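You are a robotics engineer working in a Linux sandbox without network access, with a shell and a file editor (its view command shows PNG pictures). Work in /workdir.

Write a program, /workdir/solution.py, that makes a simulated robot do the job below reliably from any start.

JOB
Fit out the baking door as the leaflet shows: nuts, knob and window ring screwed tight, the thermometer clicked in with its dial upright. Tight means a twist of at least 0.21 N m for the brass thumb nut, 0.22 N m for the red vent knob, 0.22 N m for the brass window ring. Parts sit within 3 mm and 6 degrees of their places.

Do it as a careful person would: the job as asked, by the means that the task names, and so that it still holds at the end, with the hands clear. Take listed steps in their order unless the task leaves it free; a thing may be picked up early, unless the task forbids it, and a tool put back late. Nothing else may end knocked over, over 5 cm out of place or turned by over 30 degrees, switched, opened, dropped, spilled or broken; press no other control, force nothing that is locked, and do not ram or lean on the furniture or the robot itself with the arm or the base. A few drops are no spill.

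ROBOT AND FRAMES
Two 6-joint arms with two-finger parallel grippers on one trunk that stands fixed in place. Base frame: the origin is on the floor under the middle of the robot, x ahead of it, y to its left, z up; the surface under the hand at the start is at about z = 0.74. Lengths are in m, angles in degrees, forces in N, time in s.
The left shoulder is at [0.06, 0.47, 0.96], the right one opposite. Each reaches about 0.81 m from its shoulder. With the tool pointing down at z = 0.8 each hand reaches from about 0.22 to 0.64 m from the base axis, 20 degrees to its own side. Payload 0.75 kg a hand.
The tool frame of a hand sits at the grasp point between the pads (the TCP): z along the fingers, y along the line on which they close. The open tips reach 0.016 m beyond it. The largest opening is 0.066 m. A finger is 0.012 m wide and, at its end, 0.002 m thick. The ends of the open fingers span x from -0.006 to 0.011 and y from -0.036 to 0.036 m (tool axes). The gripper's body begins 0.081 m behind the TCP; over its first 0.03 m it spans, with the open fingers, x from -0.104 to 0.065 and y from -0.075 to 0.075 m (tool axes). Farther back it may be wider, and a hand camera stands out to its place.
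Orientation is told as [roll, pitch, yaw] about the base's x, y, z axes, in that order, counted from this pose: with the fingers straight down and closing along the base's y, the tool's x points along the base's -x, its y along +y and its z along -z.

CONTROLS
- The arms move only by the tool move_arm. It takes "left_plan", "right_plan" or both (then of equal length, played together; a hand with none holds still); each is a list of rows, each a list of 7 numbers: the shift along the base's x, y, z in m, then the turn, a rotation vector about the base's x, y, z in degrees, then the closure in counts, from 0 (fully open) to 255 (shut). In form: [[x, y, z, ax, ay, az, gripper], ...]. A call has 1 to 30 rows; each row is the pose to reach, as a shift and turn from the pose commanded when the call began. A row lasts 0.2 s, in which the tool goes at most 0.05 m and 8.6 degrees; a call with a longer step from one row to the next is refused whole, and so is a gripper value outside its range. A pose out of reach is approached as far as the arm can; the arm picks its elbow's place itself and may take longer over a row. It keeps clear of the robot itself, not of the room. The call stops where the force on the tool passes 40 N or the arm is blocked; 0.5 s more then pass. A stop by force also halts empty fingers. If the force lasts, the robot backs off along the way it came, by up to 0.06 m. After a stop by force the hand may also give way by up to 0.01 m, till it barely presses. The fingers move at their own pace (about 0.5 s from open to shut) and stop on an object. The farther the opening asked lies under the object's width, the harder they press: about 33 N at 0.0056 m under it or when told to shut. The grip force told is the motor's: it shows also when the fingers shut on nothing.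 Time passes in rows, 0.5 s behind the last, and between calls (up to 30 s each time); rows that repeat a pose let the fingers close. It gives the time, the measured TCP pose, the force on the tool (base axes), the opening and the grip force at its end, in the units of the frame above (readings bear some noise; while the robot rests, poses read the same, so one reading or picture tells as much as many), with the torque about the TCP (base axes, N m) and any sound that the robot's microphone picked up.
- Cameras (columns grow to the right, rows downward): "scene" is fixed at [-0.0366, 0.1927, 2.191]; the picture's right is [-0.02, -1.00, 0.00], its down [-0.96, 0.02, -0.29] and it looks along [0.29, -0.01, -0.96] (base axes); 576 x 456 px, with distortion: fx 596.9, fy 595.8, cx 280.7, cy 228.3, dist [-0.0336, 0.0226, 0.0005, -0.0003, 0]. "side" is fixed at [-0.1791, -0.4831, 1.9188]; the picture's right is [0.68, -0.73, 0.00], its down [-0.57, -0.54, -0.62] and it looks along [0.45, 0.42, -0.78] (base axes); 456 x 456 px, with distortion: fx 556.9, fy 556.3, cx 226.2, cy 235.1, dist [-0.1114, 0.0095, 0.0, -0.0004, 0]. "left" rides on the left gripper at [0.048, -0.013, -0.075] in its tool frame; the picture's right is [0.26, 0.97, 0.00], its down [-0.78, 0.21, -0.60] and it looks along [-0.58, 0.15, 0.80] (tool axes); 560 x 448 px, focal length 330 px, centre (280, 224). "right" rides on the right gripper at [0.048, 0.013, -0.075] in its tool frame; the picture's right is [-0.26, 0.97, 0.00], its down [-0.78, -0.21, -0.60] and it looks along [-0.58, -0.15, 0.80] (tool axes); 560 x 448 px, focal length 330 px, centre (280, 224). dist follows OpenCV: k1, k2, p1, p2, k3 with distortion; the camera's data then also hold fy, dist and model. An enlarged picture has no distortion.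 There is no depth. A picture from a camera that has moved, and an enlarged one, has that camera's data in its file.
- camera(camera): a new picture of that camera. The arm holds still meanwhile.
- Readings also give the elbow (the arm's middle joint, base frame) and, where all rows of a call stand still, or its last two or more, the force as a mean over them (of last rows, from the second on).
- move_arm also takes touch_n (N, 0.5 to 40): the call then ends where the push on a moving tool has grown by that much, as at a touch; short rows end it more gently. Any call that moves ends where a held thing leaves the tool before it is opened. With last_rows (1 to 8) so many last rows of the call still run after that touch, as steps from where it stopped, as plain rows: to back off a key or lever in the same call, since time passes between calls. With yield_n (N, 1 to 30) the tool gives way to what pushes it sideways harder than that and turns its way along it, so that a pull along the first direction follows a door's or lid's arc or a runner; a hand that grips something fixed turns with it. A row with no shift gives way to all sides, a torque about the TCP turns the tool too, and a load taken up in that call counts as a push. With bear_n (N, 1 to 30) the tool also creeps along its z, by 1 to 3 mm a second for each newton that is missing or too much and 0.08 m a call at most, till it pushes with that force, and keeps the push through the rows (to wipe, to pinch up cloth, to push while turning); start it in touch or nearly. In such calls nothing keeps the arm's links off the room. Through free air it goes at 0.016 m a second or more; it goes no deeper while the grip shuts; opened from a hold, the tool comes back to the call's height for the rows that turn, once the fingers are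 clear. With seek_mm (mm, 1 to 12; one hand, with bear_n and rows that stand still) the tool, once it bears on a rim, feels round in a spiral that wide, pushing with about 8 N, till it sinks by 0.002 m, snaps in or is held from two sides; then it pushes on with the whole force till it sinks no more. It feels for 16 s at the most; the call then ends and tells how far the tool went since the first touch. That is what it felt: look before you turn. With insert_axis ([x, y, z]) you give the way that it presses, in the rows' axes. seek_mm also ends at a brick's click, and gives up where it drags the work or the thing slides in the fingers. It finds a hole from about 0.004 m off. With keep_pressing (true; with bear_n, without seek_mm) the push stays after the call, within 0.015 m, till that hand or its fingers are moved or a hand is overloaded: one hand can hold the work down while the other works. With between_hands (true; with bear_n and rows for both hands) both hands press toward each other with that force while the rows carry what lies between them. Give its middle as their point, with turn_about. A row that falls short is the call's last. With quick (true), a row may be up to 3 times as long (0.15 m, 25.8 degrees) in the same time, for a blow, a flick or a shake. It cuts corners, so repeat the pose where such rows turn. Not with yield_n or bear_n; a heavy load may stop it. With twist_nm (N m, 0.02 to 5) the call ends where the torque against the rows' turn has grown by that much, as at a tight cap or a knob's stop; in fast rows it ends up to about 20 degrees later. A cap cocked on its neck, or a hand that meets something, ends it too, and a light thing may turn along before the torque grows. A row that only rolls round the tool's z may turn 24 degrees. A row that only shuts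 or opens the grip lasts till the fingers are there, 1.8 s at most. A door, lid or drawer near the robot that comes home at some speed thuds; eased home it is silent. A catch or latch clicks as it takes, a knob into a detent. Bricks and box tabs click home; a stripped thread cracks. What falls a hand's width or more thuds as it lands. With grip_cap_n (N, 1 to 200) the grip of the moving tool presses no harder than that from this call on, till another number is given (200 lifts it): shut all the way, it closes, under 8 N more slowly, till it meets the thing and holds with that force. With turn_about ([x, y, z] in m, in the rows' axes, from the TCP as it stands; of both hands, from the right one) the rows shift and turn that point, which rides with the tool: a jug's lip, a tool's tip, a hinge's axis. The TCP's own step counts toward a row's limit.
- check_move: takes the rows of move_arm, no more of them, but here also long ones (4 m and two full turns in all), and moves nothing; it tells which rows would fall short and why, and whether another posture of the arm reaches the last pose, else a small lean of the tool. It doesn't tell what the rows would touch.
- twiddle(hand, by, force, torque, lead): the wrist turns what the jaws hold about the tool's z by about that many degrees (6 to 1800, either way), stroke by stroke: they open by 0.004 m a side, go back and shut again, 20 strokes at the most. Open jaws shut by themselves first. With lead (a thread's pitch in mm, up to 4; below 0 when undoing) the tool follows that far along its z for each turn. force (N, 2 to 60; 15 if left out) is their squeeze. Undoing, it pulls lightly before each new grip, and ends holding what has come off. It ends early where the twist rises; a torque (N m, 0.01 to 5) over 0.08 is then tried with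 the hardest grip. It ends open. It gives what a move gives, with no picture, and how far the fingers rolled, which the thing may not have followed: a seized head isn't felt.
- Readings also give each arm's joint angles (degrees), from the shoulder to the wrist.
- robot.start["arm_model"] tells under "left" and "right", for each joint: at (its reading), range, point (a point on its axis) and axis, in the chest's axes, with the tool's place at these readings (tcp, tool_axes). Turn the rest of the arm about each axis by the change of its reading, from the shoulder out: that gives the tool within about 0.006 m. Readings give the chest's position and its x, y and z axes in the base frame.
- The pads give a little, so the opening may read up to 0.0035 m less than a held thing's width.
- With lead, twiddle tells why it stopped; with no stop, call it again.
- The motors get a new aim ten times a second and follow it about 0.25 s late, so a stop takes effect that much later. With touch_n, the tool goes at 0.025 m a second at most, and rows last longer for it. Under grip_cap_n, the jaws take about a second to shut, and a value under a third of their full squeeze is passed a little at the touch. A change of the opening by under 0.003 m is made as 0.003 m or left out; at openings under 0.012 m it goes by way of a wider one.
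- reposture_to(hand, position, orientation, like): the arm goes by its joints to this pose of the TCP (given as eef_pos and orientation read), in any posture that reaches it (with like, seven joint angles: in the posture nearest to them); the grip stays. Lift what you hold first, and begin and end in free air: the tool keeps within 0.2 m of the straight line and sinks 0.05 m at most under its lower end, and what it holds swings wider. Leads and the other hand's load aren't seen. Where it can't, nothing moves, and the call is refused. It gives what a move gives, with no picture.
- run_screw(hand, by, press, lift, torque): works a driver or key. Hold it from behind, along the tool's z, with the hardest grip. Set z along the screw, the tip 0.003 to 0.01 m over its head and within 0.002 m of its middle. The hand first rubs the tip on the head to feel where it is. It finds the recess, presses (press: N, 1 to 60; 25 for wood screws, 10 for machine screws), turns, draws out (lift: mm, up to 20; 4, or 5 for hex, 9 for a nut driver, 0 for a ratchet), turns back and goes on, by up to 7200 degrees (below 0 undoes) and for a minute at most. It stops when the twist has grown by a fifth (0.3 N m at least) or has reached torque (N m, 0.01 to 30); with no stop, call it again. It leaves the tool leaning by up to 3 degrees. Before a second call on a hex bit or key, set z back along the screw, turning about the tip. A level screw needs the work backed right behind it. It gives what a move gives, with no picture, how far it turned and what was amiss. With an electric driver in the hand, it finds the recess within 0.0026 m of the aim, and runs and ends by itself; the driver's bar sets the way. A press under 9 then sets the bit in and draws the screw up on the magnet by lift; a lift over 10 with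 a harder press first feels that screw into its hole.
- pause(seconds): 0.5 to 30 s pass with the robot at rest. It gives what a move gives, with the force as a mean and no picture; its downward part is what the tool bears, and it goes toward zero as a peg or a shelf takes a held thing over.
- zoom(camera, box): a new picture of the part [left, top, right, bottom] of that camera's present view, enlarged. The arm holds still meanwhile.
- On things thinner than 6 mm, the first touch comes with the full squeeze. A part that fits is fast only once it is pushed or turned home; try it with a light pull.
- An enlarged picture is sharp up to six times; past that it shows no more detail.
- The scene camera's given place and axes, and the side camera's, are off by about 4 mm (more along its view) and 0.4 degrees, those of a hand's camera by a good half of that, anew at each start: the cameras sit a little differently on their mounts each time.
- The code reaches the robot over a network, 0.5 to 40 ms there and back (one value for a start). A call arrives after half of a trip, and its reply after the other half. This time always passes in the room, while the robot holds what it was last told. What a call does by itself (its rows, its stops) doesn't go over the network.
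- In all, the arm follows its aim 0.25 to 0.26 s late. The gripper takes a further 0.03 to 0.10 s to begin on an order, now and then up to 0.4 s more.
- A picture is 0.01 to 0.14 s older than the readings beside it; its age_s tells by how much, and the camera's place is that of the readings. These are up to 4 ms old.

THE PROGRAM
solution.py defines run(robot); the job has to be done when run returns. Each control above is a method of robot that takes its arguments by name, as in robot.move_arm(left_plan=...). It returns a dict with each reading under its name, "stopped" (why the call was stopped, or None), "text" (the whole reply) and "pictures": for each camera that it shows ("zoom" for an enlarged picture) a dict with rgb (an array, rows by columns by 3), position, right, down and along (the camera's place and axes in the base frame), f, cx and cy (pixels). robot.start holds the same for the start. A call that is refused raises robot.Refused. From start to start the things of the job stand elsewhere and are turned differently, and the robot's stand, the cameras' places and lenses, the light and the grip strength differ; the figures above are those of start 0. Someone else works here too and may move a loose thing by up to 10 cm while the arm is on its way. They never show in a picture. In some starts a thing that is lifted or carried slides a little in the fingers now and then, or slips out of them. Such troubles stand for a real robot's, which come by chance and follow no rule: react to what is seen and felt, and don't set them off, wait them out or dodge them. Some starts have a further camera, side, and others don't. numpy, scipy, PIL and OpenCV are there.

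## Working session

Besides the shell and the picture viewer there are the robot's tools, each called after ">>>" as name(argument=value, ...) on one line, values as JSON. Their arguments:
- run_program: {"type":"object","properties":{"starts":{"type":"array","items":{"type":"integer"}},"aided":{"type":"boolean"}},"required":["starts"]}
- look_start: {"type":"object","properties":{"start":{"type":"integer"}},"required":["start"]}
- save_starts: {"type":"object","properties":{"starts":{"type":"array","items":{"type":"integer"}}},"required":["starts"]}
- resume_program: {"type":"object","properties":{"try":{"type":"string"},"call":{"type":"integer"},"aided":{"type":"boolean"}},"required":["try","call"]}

Start 0 reads:
time: 0.0
left_eef_pos: [0.3284, 0.1325, 1.0435]
left_orientation: [0.6, 0.4, -0.1]
left_ft_force: [0.1, -0.7, -0.2]
left_torque: [0.02, -0.01, 0.02]
left_grip_width: 0.066
left_grip_force: 0.1
left_joint angles: [51.5, 14.7, 0.0, 73.8, 0.0, 92.2, 51.4]
left_elbow: [0.143, 0.3648, 1.235]
right_eef_pos: [0.382, -0.1689, 0.9925]
right_orientation: [-0.5, 0.6, 0.2]
right_ft_force: [0.7, 0.3, 0.1]
right_torque: [-0.02, -0.01, -0.05]
right_grip_width: 0.066
right_grip_force: 0.1
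right_joint angles: [43.1, 17.3, 0.0, 79.8, 0.1, 83.8, 42.8]
right_elbow: [0.167, -0.3701, 1.2292]
chest position: [0.0001, -0.0002, 0.9601]
chest axes: [[1.0, 0.0, 0.0], [0.0, 1.0, 0.0], [0.0, 0.0, 1.0]]
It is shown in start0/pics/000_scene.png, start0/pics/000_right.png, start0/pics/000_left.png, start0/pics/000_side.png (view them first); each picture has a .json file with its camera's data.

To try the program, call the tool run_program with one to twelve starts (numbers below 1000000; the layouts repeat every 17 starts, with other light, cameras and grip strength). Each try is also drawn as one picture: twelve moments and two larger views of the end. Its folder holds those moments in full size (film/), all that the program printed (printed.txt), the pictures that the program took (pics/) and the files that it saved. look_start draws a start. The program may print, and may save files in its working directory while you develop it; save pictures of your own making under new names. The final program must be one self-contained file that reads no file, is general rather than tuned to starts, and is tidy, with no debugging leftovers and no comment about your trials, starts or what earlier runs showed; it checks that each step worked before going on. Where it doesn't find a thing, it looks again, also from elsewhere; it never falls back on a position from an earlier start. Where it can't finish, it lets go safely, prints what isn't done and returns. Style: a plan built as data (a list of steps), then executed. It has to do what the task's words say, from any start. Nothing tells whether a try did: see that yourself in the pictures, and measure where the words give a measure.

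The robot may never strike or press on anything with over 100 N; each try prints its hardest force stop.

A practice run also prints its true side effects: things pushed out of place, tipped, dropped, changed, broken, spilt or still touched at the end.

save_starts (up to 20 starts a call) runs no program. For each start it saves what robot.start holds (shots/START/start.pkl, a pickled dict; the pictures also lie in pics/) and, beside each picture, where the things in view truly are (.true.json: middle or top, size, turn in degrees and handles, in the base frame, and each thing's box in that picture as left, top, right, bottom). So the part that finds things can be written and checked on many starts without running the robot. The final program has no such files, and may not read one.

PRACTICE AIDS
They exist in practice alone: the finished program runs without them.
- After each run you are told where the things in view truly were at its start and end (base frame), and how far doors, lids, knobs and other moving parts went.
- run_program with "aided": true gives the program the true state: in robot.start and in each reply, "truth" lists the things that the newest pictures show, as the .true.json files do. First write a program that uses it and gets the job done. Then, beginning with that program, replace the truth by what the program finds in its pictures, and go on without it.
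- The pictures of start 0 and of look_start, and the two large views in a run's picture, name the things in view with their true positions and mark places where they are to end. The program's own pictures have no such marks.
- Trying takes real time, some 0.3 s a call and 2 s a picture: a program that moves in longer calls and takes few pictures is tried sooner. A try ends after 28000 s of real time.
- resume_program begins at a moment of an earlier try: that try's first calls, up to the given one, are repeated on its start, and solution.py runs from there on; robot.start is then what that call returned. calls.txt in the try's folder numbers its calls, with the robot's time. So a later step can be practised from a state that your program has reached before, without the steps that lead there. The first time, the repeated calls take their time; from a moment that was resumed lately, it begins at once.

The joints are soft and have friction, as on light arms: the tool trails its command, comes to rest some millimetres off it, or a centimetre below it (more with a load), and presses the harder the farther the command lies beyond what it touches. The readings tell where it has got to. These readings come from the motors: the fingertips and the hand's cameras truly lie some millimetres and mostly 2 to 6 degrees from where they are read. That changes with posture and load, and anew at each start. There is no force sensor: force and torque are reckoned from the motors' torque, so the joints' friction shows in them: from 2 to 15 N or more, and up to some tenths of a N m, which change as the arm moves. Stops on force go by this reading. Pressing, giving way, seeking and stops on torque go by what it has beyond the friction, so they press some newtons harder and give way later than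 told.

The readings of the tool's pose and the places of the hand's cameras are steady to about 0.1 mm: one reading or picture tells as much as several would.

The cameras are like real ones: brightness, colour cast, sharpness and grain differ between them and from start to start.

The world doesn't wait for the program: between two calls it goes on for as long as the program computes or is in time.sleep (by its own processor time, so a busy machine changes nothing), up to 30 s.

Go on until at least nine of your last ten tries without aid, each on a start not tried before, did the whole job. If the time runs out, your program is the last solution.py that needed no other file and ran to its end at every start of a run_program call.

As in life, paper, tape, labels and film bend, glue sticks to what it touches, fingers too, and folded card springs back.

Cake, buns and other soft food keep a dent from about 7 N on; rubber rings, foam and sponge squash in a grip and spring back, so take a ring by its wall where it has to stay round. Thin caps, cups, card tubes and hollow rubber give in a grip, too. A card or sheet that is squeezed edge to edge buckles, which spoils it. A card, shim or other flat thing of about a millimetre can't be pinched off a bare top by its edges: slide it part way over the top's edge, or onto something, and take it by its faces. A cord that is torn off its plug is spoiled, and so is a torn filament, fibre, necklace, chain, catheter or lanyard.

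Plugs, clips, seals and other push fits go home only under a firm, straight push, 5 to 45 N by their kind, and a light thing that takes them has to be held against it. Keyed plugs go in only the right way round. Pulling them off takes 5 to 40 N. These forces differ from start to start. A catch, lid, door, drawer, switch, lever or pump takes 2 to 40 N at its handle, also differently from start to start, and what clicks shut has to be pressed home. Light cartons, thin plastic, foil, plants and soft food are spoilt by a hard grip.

```bash
cd /workdir; ls -laR . | head -50; cat start0/pics/*.json; nproc; free -g; python3 -V
```

```text
.:
total 16
drwxr-xr-x  4 agent agent 4096 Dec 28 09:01 .
drwxr-xr-x 22 root  root  4096 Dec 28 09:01 ..
drwxr-xr-x  2 agent agent 4096 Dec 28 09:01 pics
drwxr-xr-x  3 agent agent 4096 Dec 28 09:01 start0

./pics:
total 8
drwxr-xr-x 2 agent agent 4096 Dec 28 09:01 .
drwxr-xr-x 4 agent agent 4096 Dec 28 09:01 ..

./start0:
total 12
drwxr-xr-x 3 agent agent 4096 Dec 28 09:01 .
drwxr-xr-x 4 agent agent 4096 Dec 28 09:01 ..
drwxr-xr-x 2 agent agent 4096 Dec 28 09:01 pics

./start0/pics:
total 1364
drwxr-xr-x 2 agent agent   4096 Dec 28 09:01 .
drwxr-xr-x 3 agent agent   4096 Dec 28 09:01 ..
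-rw-r--r-- 1 agent agent    198 Jan  1  1970 000_left.json
-rw-r--r-- 1 agent agent 329916 Jan  1  1970 000_left.png
-rw-r--r-- 1 agent agent    200 Jan  1  1970 000_right.json
-rw-r--r-- 1 agent agent 293804 Jan  1  1970 000_right.png
-rw-r--r-- 1 agent agent    275 Jan  1  1970 000_scene.json
-rw-r--r-- 1 agent agent 405477 Jan  1  1970 000_scene.png
-rw-r--r-- 1 agent agent    275 Jan  1  1970 000_side.json
-rw-r--r-- 1 agent agent 339286 Jan  1  1970 000_side.png
{"position": [0.2816, 0.1197, 1.1181], "right": [-0.2555, 0.9667, 0.0111], "down": [0.7798, 0.1993, 0.5935], "along": [0.5716, 0.1603, -0.8047], "f": 329.6, "cx": 280.0, "cy": 224.0, "age_s": 0.134}{"position": [0.335, -0.1558, 1.0684], "right": [0.2523, 0.9676, -0.0118], "down": [0.7828, -0.1969, 0.5904], "along": [0.5689, -0.1581, -0.8071], "f": 329.6, "cx": 280.0, "cy": 224.0, "age_s": 0.126}{"position": [-0.0366, 0.1927, 2.191], "right": [-0.017, -0.9999, 0.0], "down": [-0.956, 0.0163, -0.2929], "along": [0.2929, -0.005, -0.9561], "f": 596.9, "cx": 280.7, "cy": 228.3, "fy": 595.8, "dist": [-0.0336, 0.0226, 0.0005, -0.0003, 0], "model": "radial", "age_s": 0.124}{"position": [-0.1791, -0.4831, 1.9188], "right": [0.6836, -0.7298, 0.0], "down": [-0.572, -0.5358, -0.6211], "along": [0.4533, 0.4246, -0.7837], "f": 556.9, "cx": 226.2, "cy": 235.1, "fy": 556.3, "dist": [-0.1114, 0.0095, 0.0, -0.0004, 0], "model": "radial", "age_s": 0.109}2
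               total        used        free      shared  buff/cache   available
Mem:               3           0           3           0           0           3
Swap:              0           0           0
Python 3.13.15
```

View /workdir/start0/pics/000_scene.png

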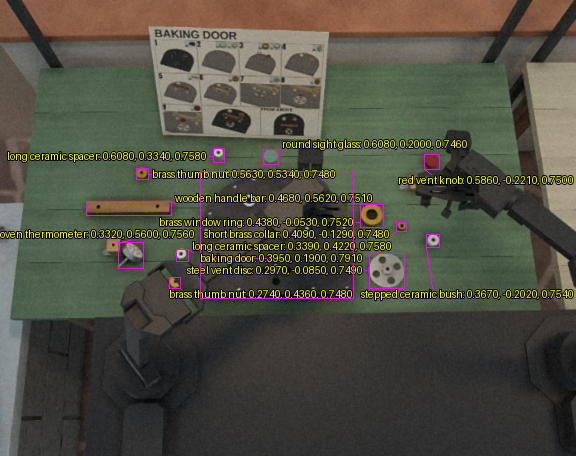

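View /workdir/start0/pics/000_right.png

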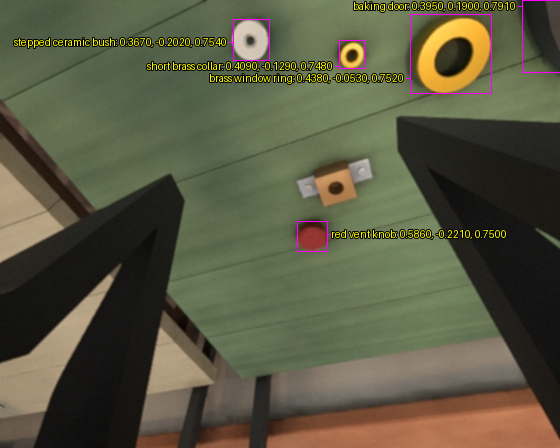

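View /workdir/start0/pics/000_left.png

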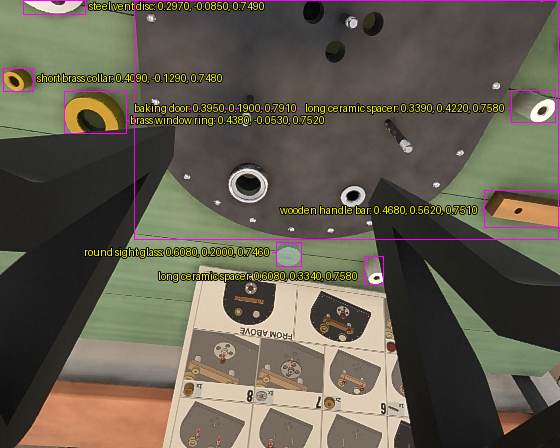

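View /workdir/start0/pics/000_side.png

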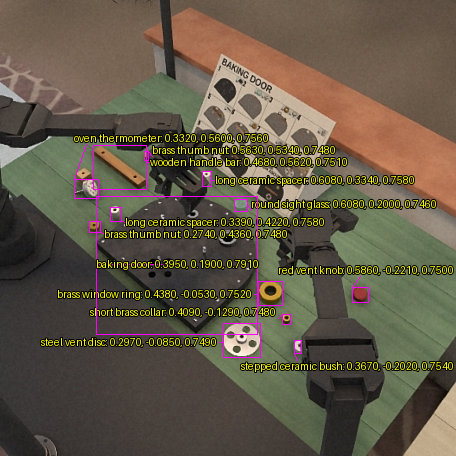

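>>> save_starts(starts=[0,1,2,3,4,5,6,7,8,9,10,11,12,13,14,15,16])

```text
shots/0: start.pkl, pics/000_scene.true.json, pics/000_right.true.json, pics/000_left.true.json, pics/000_side.true.json
shots/1: start.pkl, pics/000_scene.true.json, pics/000_right.true.json, pics/000_left.true.json, pics/000_side.true.json
shots/2: start.pkl, pics/000_scene.true.json, pics/000_right.true.json, pics/000_left.true.json, pics/000_side.true.json
shots/3: start.pkl, pics/000_scene.true.json, pics/000_right.true.json, pics/000_left.true.json, pics/000_side.true.json
shots/4: start.pkl, pics/000_scene.true.json, pics/000_right.true.json, pics/000_left.true.json, pics/000_side.true.json
shots/5: start.pkl, pics/000_scene.true.json, pics/000_right.true.json, pics/000_left.true.json, pics/000_side.true.json
shots/6: start.pkl, pics/000_scene.true.json, pics/000_right.true.json, pics/000_left.true.json, pics/000_side.true.json
shots/7: start.pkl, pics/000_scene.true.json, pics/000_right.true.json, pics/000_left.true.json, pics/000_side.true.json
shots/8: start.pkl, pics/000_scene.true.json, pics/000_right.true.json, pics/000_left.true.json, pics/000_side.true.json
shots/9: start.pkl, pics/000_scene.true.json, pics/000_right.true.json, pics/000_left.true.json, pics/000_side.true.json
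shots/10: start.pkl, pics/000_scene.true.json, pics/000_right.true.json, pics/000_left.true.json, pics/000_side.true.json
shots/11: start.pkl, pics/000_scene.true.json, pics/000_right.true.json, pics/000_left.true.json, pics/000_side.true.json
shots/12: start.pkl, pics/000_scene.true.json, pics/000_right.true.json, pics/000_left.true.json, pics/000_side.true.json
shots/13: start.pkl, pics/000_scene.true.json, pics/000_right.true.json, pics/000_left.true.json, pics/000_side.true.json
shots/14: start.pkl, pics/000_scene.true.json, pics/000_right.true.json, pics/000_left.true.json, pics/000_side.true.json
shots/15: start.pkl, pics/000_scene.true.json, pics/000_right.true.json, pics/000_left.true.json, pics/000_side.true.json
shots/16: start.pkl, pics/000_scene.true.json, pics/000_right.true.json, pics/000_left.true.json, pics/000_side.true.json
```

```bash
cd /workdir; cat > solution.py <<'E'
import numpy as np, pickle
def run(robot):
    s=robot.start
    print({k:v for k,v in s.items() if k not in('pictures',)})
    for box in ([140,15,340,145],[150,35,245,110],[235,35,330,110],[150,70,245,145],[235,70,330,145]):
        r=robot.zoom(camera='scene',box=box)
        print(r['text'], r['pictures']['zoom']['rgb'].shape, {k:v for k,v in r['pictures']['zoom'].items() if k!='rgb'})
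    r=robot.zoom(camera='left',box=[160,260,400,448])
    print(r.keys())
E
```

```text
(no output)
```

>>> run_program(starts=[0], aided=true)

```text
start 0: the program ran to its end; ended at 0 s after 6 calls; force stops 0; side effects: none; picture: runs/002_start0/film.png
truly, at the start (base frame, m): long ceramic spacer middle [0.608, 0.334, 0.758], turned 108.0 degrees; long ceramic spacer middle [0.339, 0.422, 0.758], turned -89.0 degrees; wooden handle bar middle [0.468, 0.562, 0.751], turned -90.0 degrees; steel vent disc middle [0.297, -0.085, 0.749], turned -71.0 degrees; short brass collar middle [0.409, -0.129, 0.748], turned -66.0 degrees; round sight glass middle [0.608, 0.2, 0.746], turned 107.0 degrees; stepped ceramic bush middle [0.367, -0.202, 0.754], turned -124.0 degrees; brass thumb nut middle [0.274, 0.436, 0.748], turned 132.0 degrees; brass thumb nut middle [0.563, 0.534, 0.748], turned 62.0 degrees; red vent knob middle [0.586, -0.221, 0.75], turned 122.0 degrees; brass window ring middle [0.438, -0.053, 0.752], turned 103.0 degrees; oven thermometer middle [0.332, 0.56, 0.756], turned 158.0 degrees; baking door middle [0.395, 0.19, 0.791], turned -90.0 degrees
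truly, at the end (base frame, m): long ceramic spacer middle [0.608, 0.334, 0.758], turned 108.0 degrees; long ceramic spacer middle [0.339, 0.422, 0.758], turned -89.0 degrees; wooden handle bar middle [0.468, 0.562, 0.751], turned -90.0 degrees; steel vent disc middle [0.297, -0.085, 0.749], turned -71.0 degrees; short brass collar middle [0.409, -0.129, 0.748], turned -66.0 degrees; round sight glass middle [0.608, 0.2, 0.746], turned 107.0 degrees; stepped ceramic bush middle [0.367, -0.202, 0.754], turned -124.0 degrees; brass thumb nut middle [0.274, 0.436, 0.748], turned 132.0 degrees; brass thumb nut middle [0.563, 0.534, 0.748], turned 62.0 degrees; red vent knob middle [0.586, -0.221, 0.75], turned 122.0 degrees; brass window ring middle [0.438, -0.053, 0.752], turned 103.0 degrees; oven thermometer middle [0.332, 0.56, 0.756], turned 158.0 degrees; baking door middle [0.395, 0.19, 0.791], turned -90.0 degrees
 [False, False, False, False, False, False, False], 'tcp': [0.3285, 0.1327, 0.0835], 'tool_axes': [[-1.0, 0.0012, 0.0064], [0.0013, 1.0, 0.0098], [-0.0064, 0.0098, -0.9999]]}, 'right': {'at': [43.06, 17.26, 0.0, 79.78, 0.07, 83.79, 42.8], 'range': [[-175.0, 175.0], [-104.0, 70.0], [0.0, 0.0], [2.0, 178.0], [-175.0, 175.0], [-105.0, 126.0], [-175.0, 175.0]], 'point': [[0.06, -0.47, -0.0481], [0.06, -0.47, 0.0], [0.06, -0.47, 0.0], [0.1666, -0.3704, 0.2688], [0.3116, -0.2349, 0.2443], [0.3842, -0.1671, 0.232], [0.383, -0.1681, 0.1273]], 'axis': [[0.0, 0.0, 1.0], [-0.6827, 0.7307, 0.0], [0.0, 0.0, 0.0], [-0.6827, 0.7307, 0.0], [0.7252, 0.6776, -0.1227], [-0.6826, 0.7308, 0.0011], [-0.0115, -0.0092, -0.9999]], 'slides': [False, False, False, False, False, False, False], 'tcp': [0.3819, -0.169, 0.0323], 'tool_axes': [[-0.9999, -0.0034, 0.0107], [-0.0035, 1.0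, -0.0092], [-0.0107, -0.0092, -0.9999]]}}}
2.86 times; it has an f, cx and cy of its own (454, 576, 3) {'position': array([-0.0366,  0.1927,  2.191 ]), 'right': array([-0.017 , -0.9999,  0.    ]), 'down': array([-0.956 ,  0.0163, -0.2929]), 'along': array([ 0.2929, -0.005 , -0.9561]), 'f': 1709.5, 'cx': 405.2, 'cy': 654.5, 'age_s': 0.127}
5.98 times; it has an f, cx and cy of its own (454, 576, 3) {'position': array([-0.0366,  0.1927,  2.191 ]), 'right': array([-0.017 , -0.9999,  0.    ]), 'down': array([-0.956 ,  0.0163, -0.2929]), 'along': array([ 0.2929, -0.005 , -0.9561]), 'f': 3570.6, 'cx': 787.7, 'cy': 1164.6, 'age_s': 0.123}
6.00 times; it has an f, cx and cy of its own (454, 576, 3) {'position': array([-0.0366,  0.1927,  2.191 ]), 'right': array([-0.017 , -0.9999,  0.    ]), 'down': array([-0.956 ,  0.0163, -0.2929]), 'along': array([ 0.2929, -0.005 , -0.9561]), 'f': 3582.4, 'cx': 276.9, 'cy': 1166.9, 'age_s': 0.133}
6.00 times; it has an f, cx and cy of its own (454, 576, 3) {'position': array([-0.0366,  0.1927,  2.191 ]), 'right': array([-0.017 , -0.9999,  0.    ]), 'down': array([-0.956 ,  0.0163, -0.2929]), 'along': array([ 0.2929, -0.005 , -0.9561]), 'f': 3582.4, 'cx': 788.6, 'cy': 955.7, 'age_s': 0.12}
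6.01 times; it has an f, cx and cy of its own (454, 576, 3) {'position': array([-0.0366,  0.1927,  2.191 ]), 'right': array([-0.017 , -0.9999,  0.    ]), 'down': array([-0.956 ,  0.0163, -0.2929]), 'along': array([ 0.2929, -0.005 , -0.9561]), 'f': 3590.3, 'cx': 276.9, 'cy': 956.9, 'age_s': 0.14}
dict_keys(['stopped', 'text', '2.33 times; it has an f, cx and cy of its own', 'truth', 'pictures'])
```

```bash
cd /workdir; ls -R runs/002_start0 shots/0; cat runs/002_start0/printed.txt | head -c 9000; cat runs/002_start0/calls.txt; cat shots/0/pics/000_scene.true.json
```

```text
runs/002_start0:
calls.txt
film
film.png
pics
printed.txt
solution.py

runs/002_start0/film:
00_0s.png
01_0s.png
02_0s.png
03_0s.png
04_0s.png
05_0s.png
06_0s.png
07_0s.png
08_0s.png
09_0s.png
10_0s.png
11_0s.png

runs/002_start0/pics:
000_left.json
000_left.png
000_right.json
000_right.png
000_scene.json
000_scene.png
000_side.json
000_side.png
001_zoom.json
001_zoom.png
002_zoom.json
002_zoom.png
003_zoom.json
003_zoom.png
004_zoom.json
004_zoom.png
005_zoom.json
005_zoom.png
006_zoom.json
006_zoom.png

shots/0:
pics
start.pkl

shots/0/pics:
000_left.json
000_left.png
000_left.true.json
000_right.json
000_right.png
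000_right.true.json
000_scene.json
000_scene.png
000_scene.true.json
000_side.json
000_side.png
000_side.true.json
{'stopped': None, 'text': 'time: 0.0\nleft_eef_pos: [0.3284, 0.1325, 1.0435]\nleft_orientation: [0.6, 0.4, -0.1]\nleft_ft_force: [0.1, -0.7, -0.2]\nleft_torque: [0.02, -0.01, 0.02]\nleft_grip_width: 0.066\nleft_grip_force: 0.1\nleft_joint angles: [51.5, 14.7, 0.0, 73.8, 0.0, 92.2, 51.4]\nleft_elbow: [0.143, 0.3648, 1.235]\nright_eef_pos: [0.382, -0.1689, 0.9925]\nright_orientation: [-0.5, 0.6, 0.2]\nright_ft_force: [0.7, 0.3, 0.1]\nright_torque: [-0.02, -0.01, -0.05]\nright_grip_width: 0.066\nright_grip_force: 0.1\nright_joint angles: [43.1, 17.3, 0.0, 79.8, 0.1, 83.8, 42.8]\nright_elbow: [0.167, -0.3701, 1.2292]\nchest position: [0.0001, -0.0002, 0.9601]\nchest axes: [[1.0, 0.0, 0.0], [0.0, 1.0, 0.0], [0.0, 0.0, 1.0]]', 'time': 0.0, 'left_eef_pos': [0.3284, 0.1325, 1.0435], 'left_orientation': [0.6, 0.4, -0.1], 'left_ft_force': [0.1, -0.7, -0.2], 'left_torque': [0.02, -0.01, 0.02], 'left_grip_width': 0.066, 'left_grip_force': 0.1, 'left_joint angles': [51.5, 14.7, 0.0, 73.8, 0.0, 92.2, 51.4], 'left_elbow': [0.143, 0.3648, 1.235], 'right_eef_pos': [0.382, -0.1689, 0.9925], 'right_orientation': [-0.5, 0.6, 0.2], 'right_ft_force': [0.7, 0.3, 0.1], 'right_torque': [-0.02, -0.01, -0.05], 'right_grip_width': 0.066, 'right_grip_force': 0.1, 'right_joint angles': [43.1, 17.3, 0.0, 79.8, 0.1, 83.8, 42.8], 'right_elbow': [0.167, -0.3701, 1.2292], 'chest position': [0.0001, -0.0002, 0.9601], 'chest axes': [[1.0, 0.0, 0.0], [0.0, 1.0, 0.0], [0.0, 0.0, 1.0]], 'truth': [{'name': 'long ceramic spacer', 'centre': [0.608, 0.334, 0.758], 'size': [0.024, 0.024, 0.036], 'yaw': 108.0, 'tilt': 0, 'foot_top_z': [0.74, 0.776]}, {'name': 'long ceramic spacer', 'centre': [0.339, 0.422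, 0.758], 'size': [0.024, 0.024, 0.036], 'yaw': -89.0, 'tilt': 0, 'foot_top_z': [0.74, 0.776]}, {'name': 'wooden handle bar', 'centre': [0.468, 0.562, 0.751], 'size': [0.21, 0.03, 0.022], 'yaw': -90.0, 'tilt': 0, 'foot_top_z': [0.74, 0.762]}, {'name': 'steel vent disc', 'centre': [0.297, -0.085, 0.749], 'size': [0.088, 0.088, 0.018], 'yaw': -71.0, 'tilt': 0, 'foot_top_z': [0.74, 0.758]}, {'name': 'short brass collar', 'centre': [0.409, -0.129, 0.748], 'size': [0.019, 0.019, 0.016], 'yaw': -66.0, 'tilt': 0, 'foot_top_z': [0.74, 0.756]}, {'name': 'round sight glass', 'centre': [0.608, 0.2, 0.746], 'size': [0.038, 0.038, 0.013], 'yaw': 107.0, 'tilt': 0, 'foot_top_z': [0.74, 0.753]}, {'name': 'stepped ceramic bush', 'centre': [0.367, -0.202, 0.754], 'size': [0.028, 0.028, 0.028], 'yaw': -124.0, 'tilt': 0, 'foot_top_z': [0.74, 0.768]}, {'name': 'brass thumb nut', 'centre': [0.274, 0.436, 0.748], 'size': [0.03, 0.03, 0.016], 'yaw': 132.0, 'tilt': 0, 'foot_top_z': [0.74, 0.756]}, {'name': 'brass thumb nut', 'centre': [0.563, 0.534, 0.748], 'size': [0.03, 0.03, 0.016], 'yaw': 62.0, 'tilt': 0, 'foot_top_z': [0.74, 0.756]}, {'name': 'red vent knob', 'centre': [0.586, -0.221, 0.75], 'size': [0.036, 0.036, 0.021], 'yaw': 122.0, 'tilt': 0, 'foot_top_z': [0.74, 0.761]}, {'name': 'brass window ring', 'centre': [0.438, -0.053, 0.752], 'size': [0.056, 0.056, 0.024], 'yaw': 103.0, 'tilt': 0, 'foot_top_z': [0.74, 0.763]}, {'name': 'oven thermometer', 'centre': [0.332, 0.56, 0.756], 'size': [0.054, 0.054, 0.065], 'yaw': 158.0, 'tilt': 64, 'foot_top_z': [0.712, 0.799]}, {'name': 'baking door', 'centre': [0.395, 0.19, 0.791], 'size': [0.37, 0.32, 0.102], 'yaw': -90.0, 'tilt': 0, 'foot_top_z': [0.74, 0.842]}], 'arm_model': {'left': {'at': [51.49, 14.67, 0.0, 73.79, -0.03, 92.24, 51.38], 'range':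 [[-175.0, 175.0], [-104.0, 70.0], [0.0, 0.0], [2.0, 178.0], [-175.0, 175.0], [-105.0, 126.0], [-175.0, 175.0]], 'point': [[0.06, 0.47, -0.048], [0.06, 0.47, 0.0], [0.06, 0.47, 0.0], [0.1432, 0.3655, 0.2751], [0.2676, 0.209, 0.2805], [0.3299, 0.1308, 0.2832], [0.3291, 0.1318, 0.1785]], 'axis': [[0.0, 0.0, -1.0], [0.7825, 0.6226, 0.0], [0.0, 0.0, 0.0], [0.7825, 0.6226, 0.0], [-0.6224, 0.7823, -0.027], [0.7825, 0.6226, 0.0005], [0.0072, -0.0098, 0.9999]], 'slides': [False, False, False, False, False, False, False], 'tcp': [0.3285, 0.1327, 0.0835], 'tool_axes': [[-1.0, 0.0012, 0.0064], [0.0013, 1.0, 0.0098], [-0.0064, 0.0098, -0.9999]]}, 'right': {'at': [43.06, 17.26, 0.0, 79.78, 0.07, 83.79, 42.8], 'range': [[-175.0, 175.0], [-104.0, 70.0], [0.0, 0.0], [2.0, 178.0], [-175.0, 175.0], [-105.0, 126.0], [-175.0, 175.0]], 'point': [[0.06, -0.47, -0.0481], [0.06, -0.47, 0.0], [0.06, -0.47, 0.0], [0.1666, -0.3704, 0.2688], [0.3116, -0.2349, 0.2443], [0.3842, -0.1671, 0.232], [0.383, -0.1681, 0.1273]], 'axis': [[0.0, 0.0, 1.0], [-0.6827, 0.7307, 0.0], [0.0, 0.0, 0.0], [-0.6827, 0.7307, 0.0], [0.7252, 0.6776, -0.1227], [-0.6826, 0.7308, 0.0011], [-0.0115, -0.0092, -0.9999]], 'slides': [False, False, False, False, False, False, False], 'tcp': [0.3819, -0.169, 0.0323], 'tool_axes': [[-0.9999, -0.0034, 0.0107], [-0.0035, 1.0, -0.0092], [-0.0107, -0.0092, -0.9999]]}}}
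2.86 times; it has an f, cx and cy of its own (454, 576, 3) {'position': array([-0.0366,  0.1927,  2.191 ]), 'right': array([-0.017 , -0.9999,  0.    ]), 'down': array([-0.956 ,  0.0163, -0.2929]), 'along': array([ 0.2929, -0.005 , -0.9561]), 'f': 1709.5, 'cx': 405.2, 'cy': 654.5, 'age_s': 0.127}
5.98 times; it has an f, cx and cy of its own (454, 576, 3) {'position': array([-0.0366,  0.1927,  2.191 ]), 'right': array([-0.017 , -0.9999,  0.    ]), 'down': array([-0.956 ,  0.0163, -0.2929]), 'along': array([ 0.2929, -0.005 , -0.9561]), 'f': 3570.6, 'cx': 787.7, 'cy': 1164.6, 'age_s': 0.123}
6.00 times; it has an f, cx and cy of its own (454, 576, 3) {'position': array([-0.0366,  0.1927,  2.191 ]), 'right': array([-0.017 , -0.9999,  0.    ]), 'down': array([-0.956 ,  0.0163, -0.2929]), 'along': array([ 0.2929, -0.005 , -0.9561]), 'f': 3582.4, 'cx': 276.9, 'cy': 1166.9, 'age_s': 0.133}
6.00 times; it has an f, cx and cy of its own (454, 576, 3) {'position': array([-0.0366,  0.1927,  2.191 ]), 'right': array([-0.017 , -0.9999,  0.    ]), 'down': array([-0.956 ,  0.0163, -0.2929]), 'along': array([ 0.2929, -0.005 , -0.9561]), 'f': 3582.4, 'cx': 788.6, 'cy': 955.7, 'age_s': 0.12}
6.01 times; it has an f, cx and cy of its own (454, 576, 3) {'position': array([-0.0366,  0.1927,  2.191 ]), 'right': array([-0.017 , -0.9999,  0.    ]), 'down': array([-0.956 ,  0.0163, -0.2929]), 'along': array([ 0.2929, -0.005 , -0.9561]), 'f': 3590.3, 'cx': 276.9, 'cy': 956.9, 'age_s': 0.14}
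dict_keys(['stopped', 'text', '2.33 times; it has an f, cx and cy of its own', 'truth', 'pictures'])
1 0.1 s zoom
2 0.1 s zoom
3 0.1 s zoom
4 0.1 s zoom
5 0.1 s zoom
6 0.2 s zoom
{"time_s": 0.0, "things": [{"name": "long ceramic spacer", "centre": [0.608, 0.334, 0.758], "size": [0.024, 0.024, 0.036], "yaw": 108.0, "tilt": 0, "foot_top_z": [0.74, 0.776], "box": [213, 148, 224, 162]}, {"name": "long ceramic spacer", "centre": [0.339, 0.422, 0.758], "size": [0.024, 0.024, 0.036], "yaw": -89.0, "tilt": 0, "foot_top_z": [0.74, 0.776], "box": [176, 249, 188, 261]}, {"name": "wooden handle bar", "centre": [0.468, 0.562, 0.751], "size": [0.21, 0.03, 0.022], "yaw": -90.0, "tilt": 0, "foot_top_z": [0.74, 0.762], "box": [86, 201, 171, 215]}, {"name": "steel vent disc", "centre": [0.297, -0.085, 0.749], "size": [0.088, 0.088, 0.018], "yaw": -71.0, "tilt": 0, "foot_top_z": [0.74, 0.758], "box": [369, 253, 404, 288]}, {"name": "short brass collar", "centre": [0.409, -0.129, 0.748], "size": [0.019, 0.019, 0.016], "yaw": -66.0, "tilt": 0, "foot_top_z": [0.74, 0.756], "box": [396, 222, 406, 231]}, {"name": "round sight glass", "centre": [0.608, 0.2, 0.746], "size": [0.038, 0.038, 0.013], "yaw": 107.0, "tilt": 0, "foot_top_z": [0.74, 0.753], "box": [263, 149, 278, 164]}, {"name": "stepped ceramic bush", "centre": [0.367, -0.202, 0.754], "size": [0.028, 0.028, 0.028], "yaw": -124.0, "tilt": 0, "foot_top_z": [0.74, 0.768], "box": [426, 234, 439, 247]}, {"name": "brass thumb nut", "centre": [0.274, 0.436, 0.748], "size": [0.03, 0.03, 0.016], "yaw": 132.0, "tilt": 0, "foot_top_z": [0.74, 0.756], "box": [169, 277, 180, 288]}, {"name": "brass thumb nut", "centre": [0.563, 0.534, 0.748], "size": [0.03, 0.03, 0.016], "yaw": 62.0, "tilt": 0, "foot_top_z": [0.74, 0.756], "box": [136, 168, 148, 179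]}, {"name": "red vent knob", "centre": [0.586, -0.221, 0.75], "size": [0.036, 0.036, 0.021], "yaw": 122.0, "tilt": 0, "foot_top_z": [0.74, 0.761], "box": [424, 154, 439, 169]}, {"name": "brass window ring", "centre": [0.438, -0.053, 0.752], "size": [0.056, 0.056, 0.024], "yaw": 103.0, "tilt": 0, "foot_top_z": [0.74, 0.763], "box": [360, 204, 383, 227]}, {"name": "oven thermometer", "centre": [0.332, 0.56, 0.756], "size": [0.054, 0.054, 0.065], "yaw": 158.0, "tilt": 64, "foot_top_z": [0.712, 0.799], "box": [118, 242, 143, 268]}, {"name": "baking door", "centre": [0.395, 0.19, 0.791], "size": [0.37, 0.32, 0.102], "yaw": -90.0, "tilt": 0, "foot_top_z": [0.74, 0.842], "box": [200, 171, 353, 298]}]}
```

View /workdir/runs/002_start0/pics/001_zoom.png

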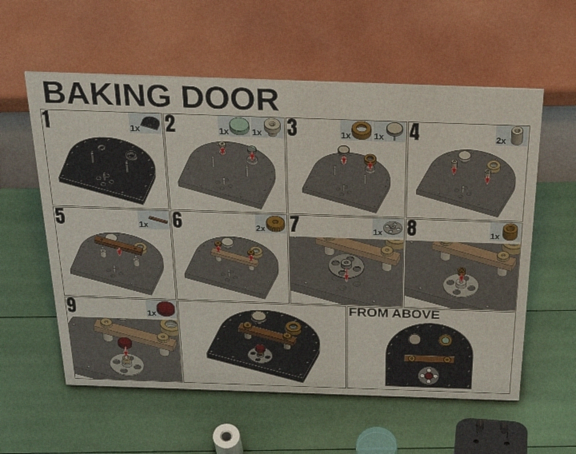

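```bash
cd /workdir; python3 -c "
from PIL import Image
ims=[Image.open(f'runs/002_start0/pics/00{i}_zoom.png') for i in (2,3,4,5)]
W=Image.new('RGB',(1152,908))
for i,m in enumerate(ims): W.paste(m,((i%2)*576,(i//2)*454))
W=W.resize((1728,1362),Image.LANCZOS);W.save('pics/leaf.png')"
```

```text
(no output)
```

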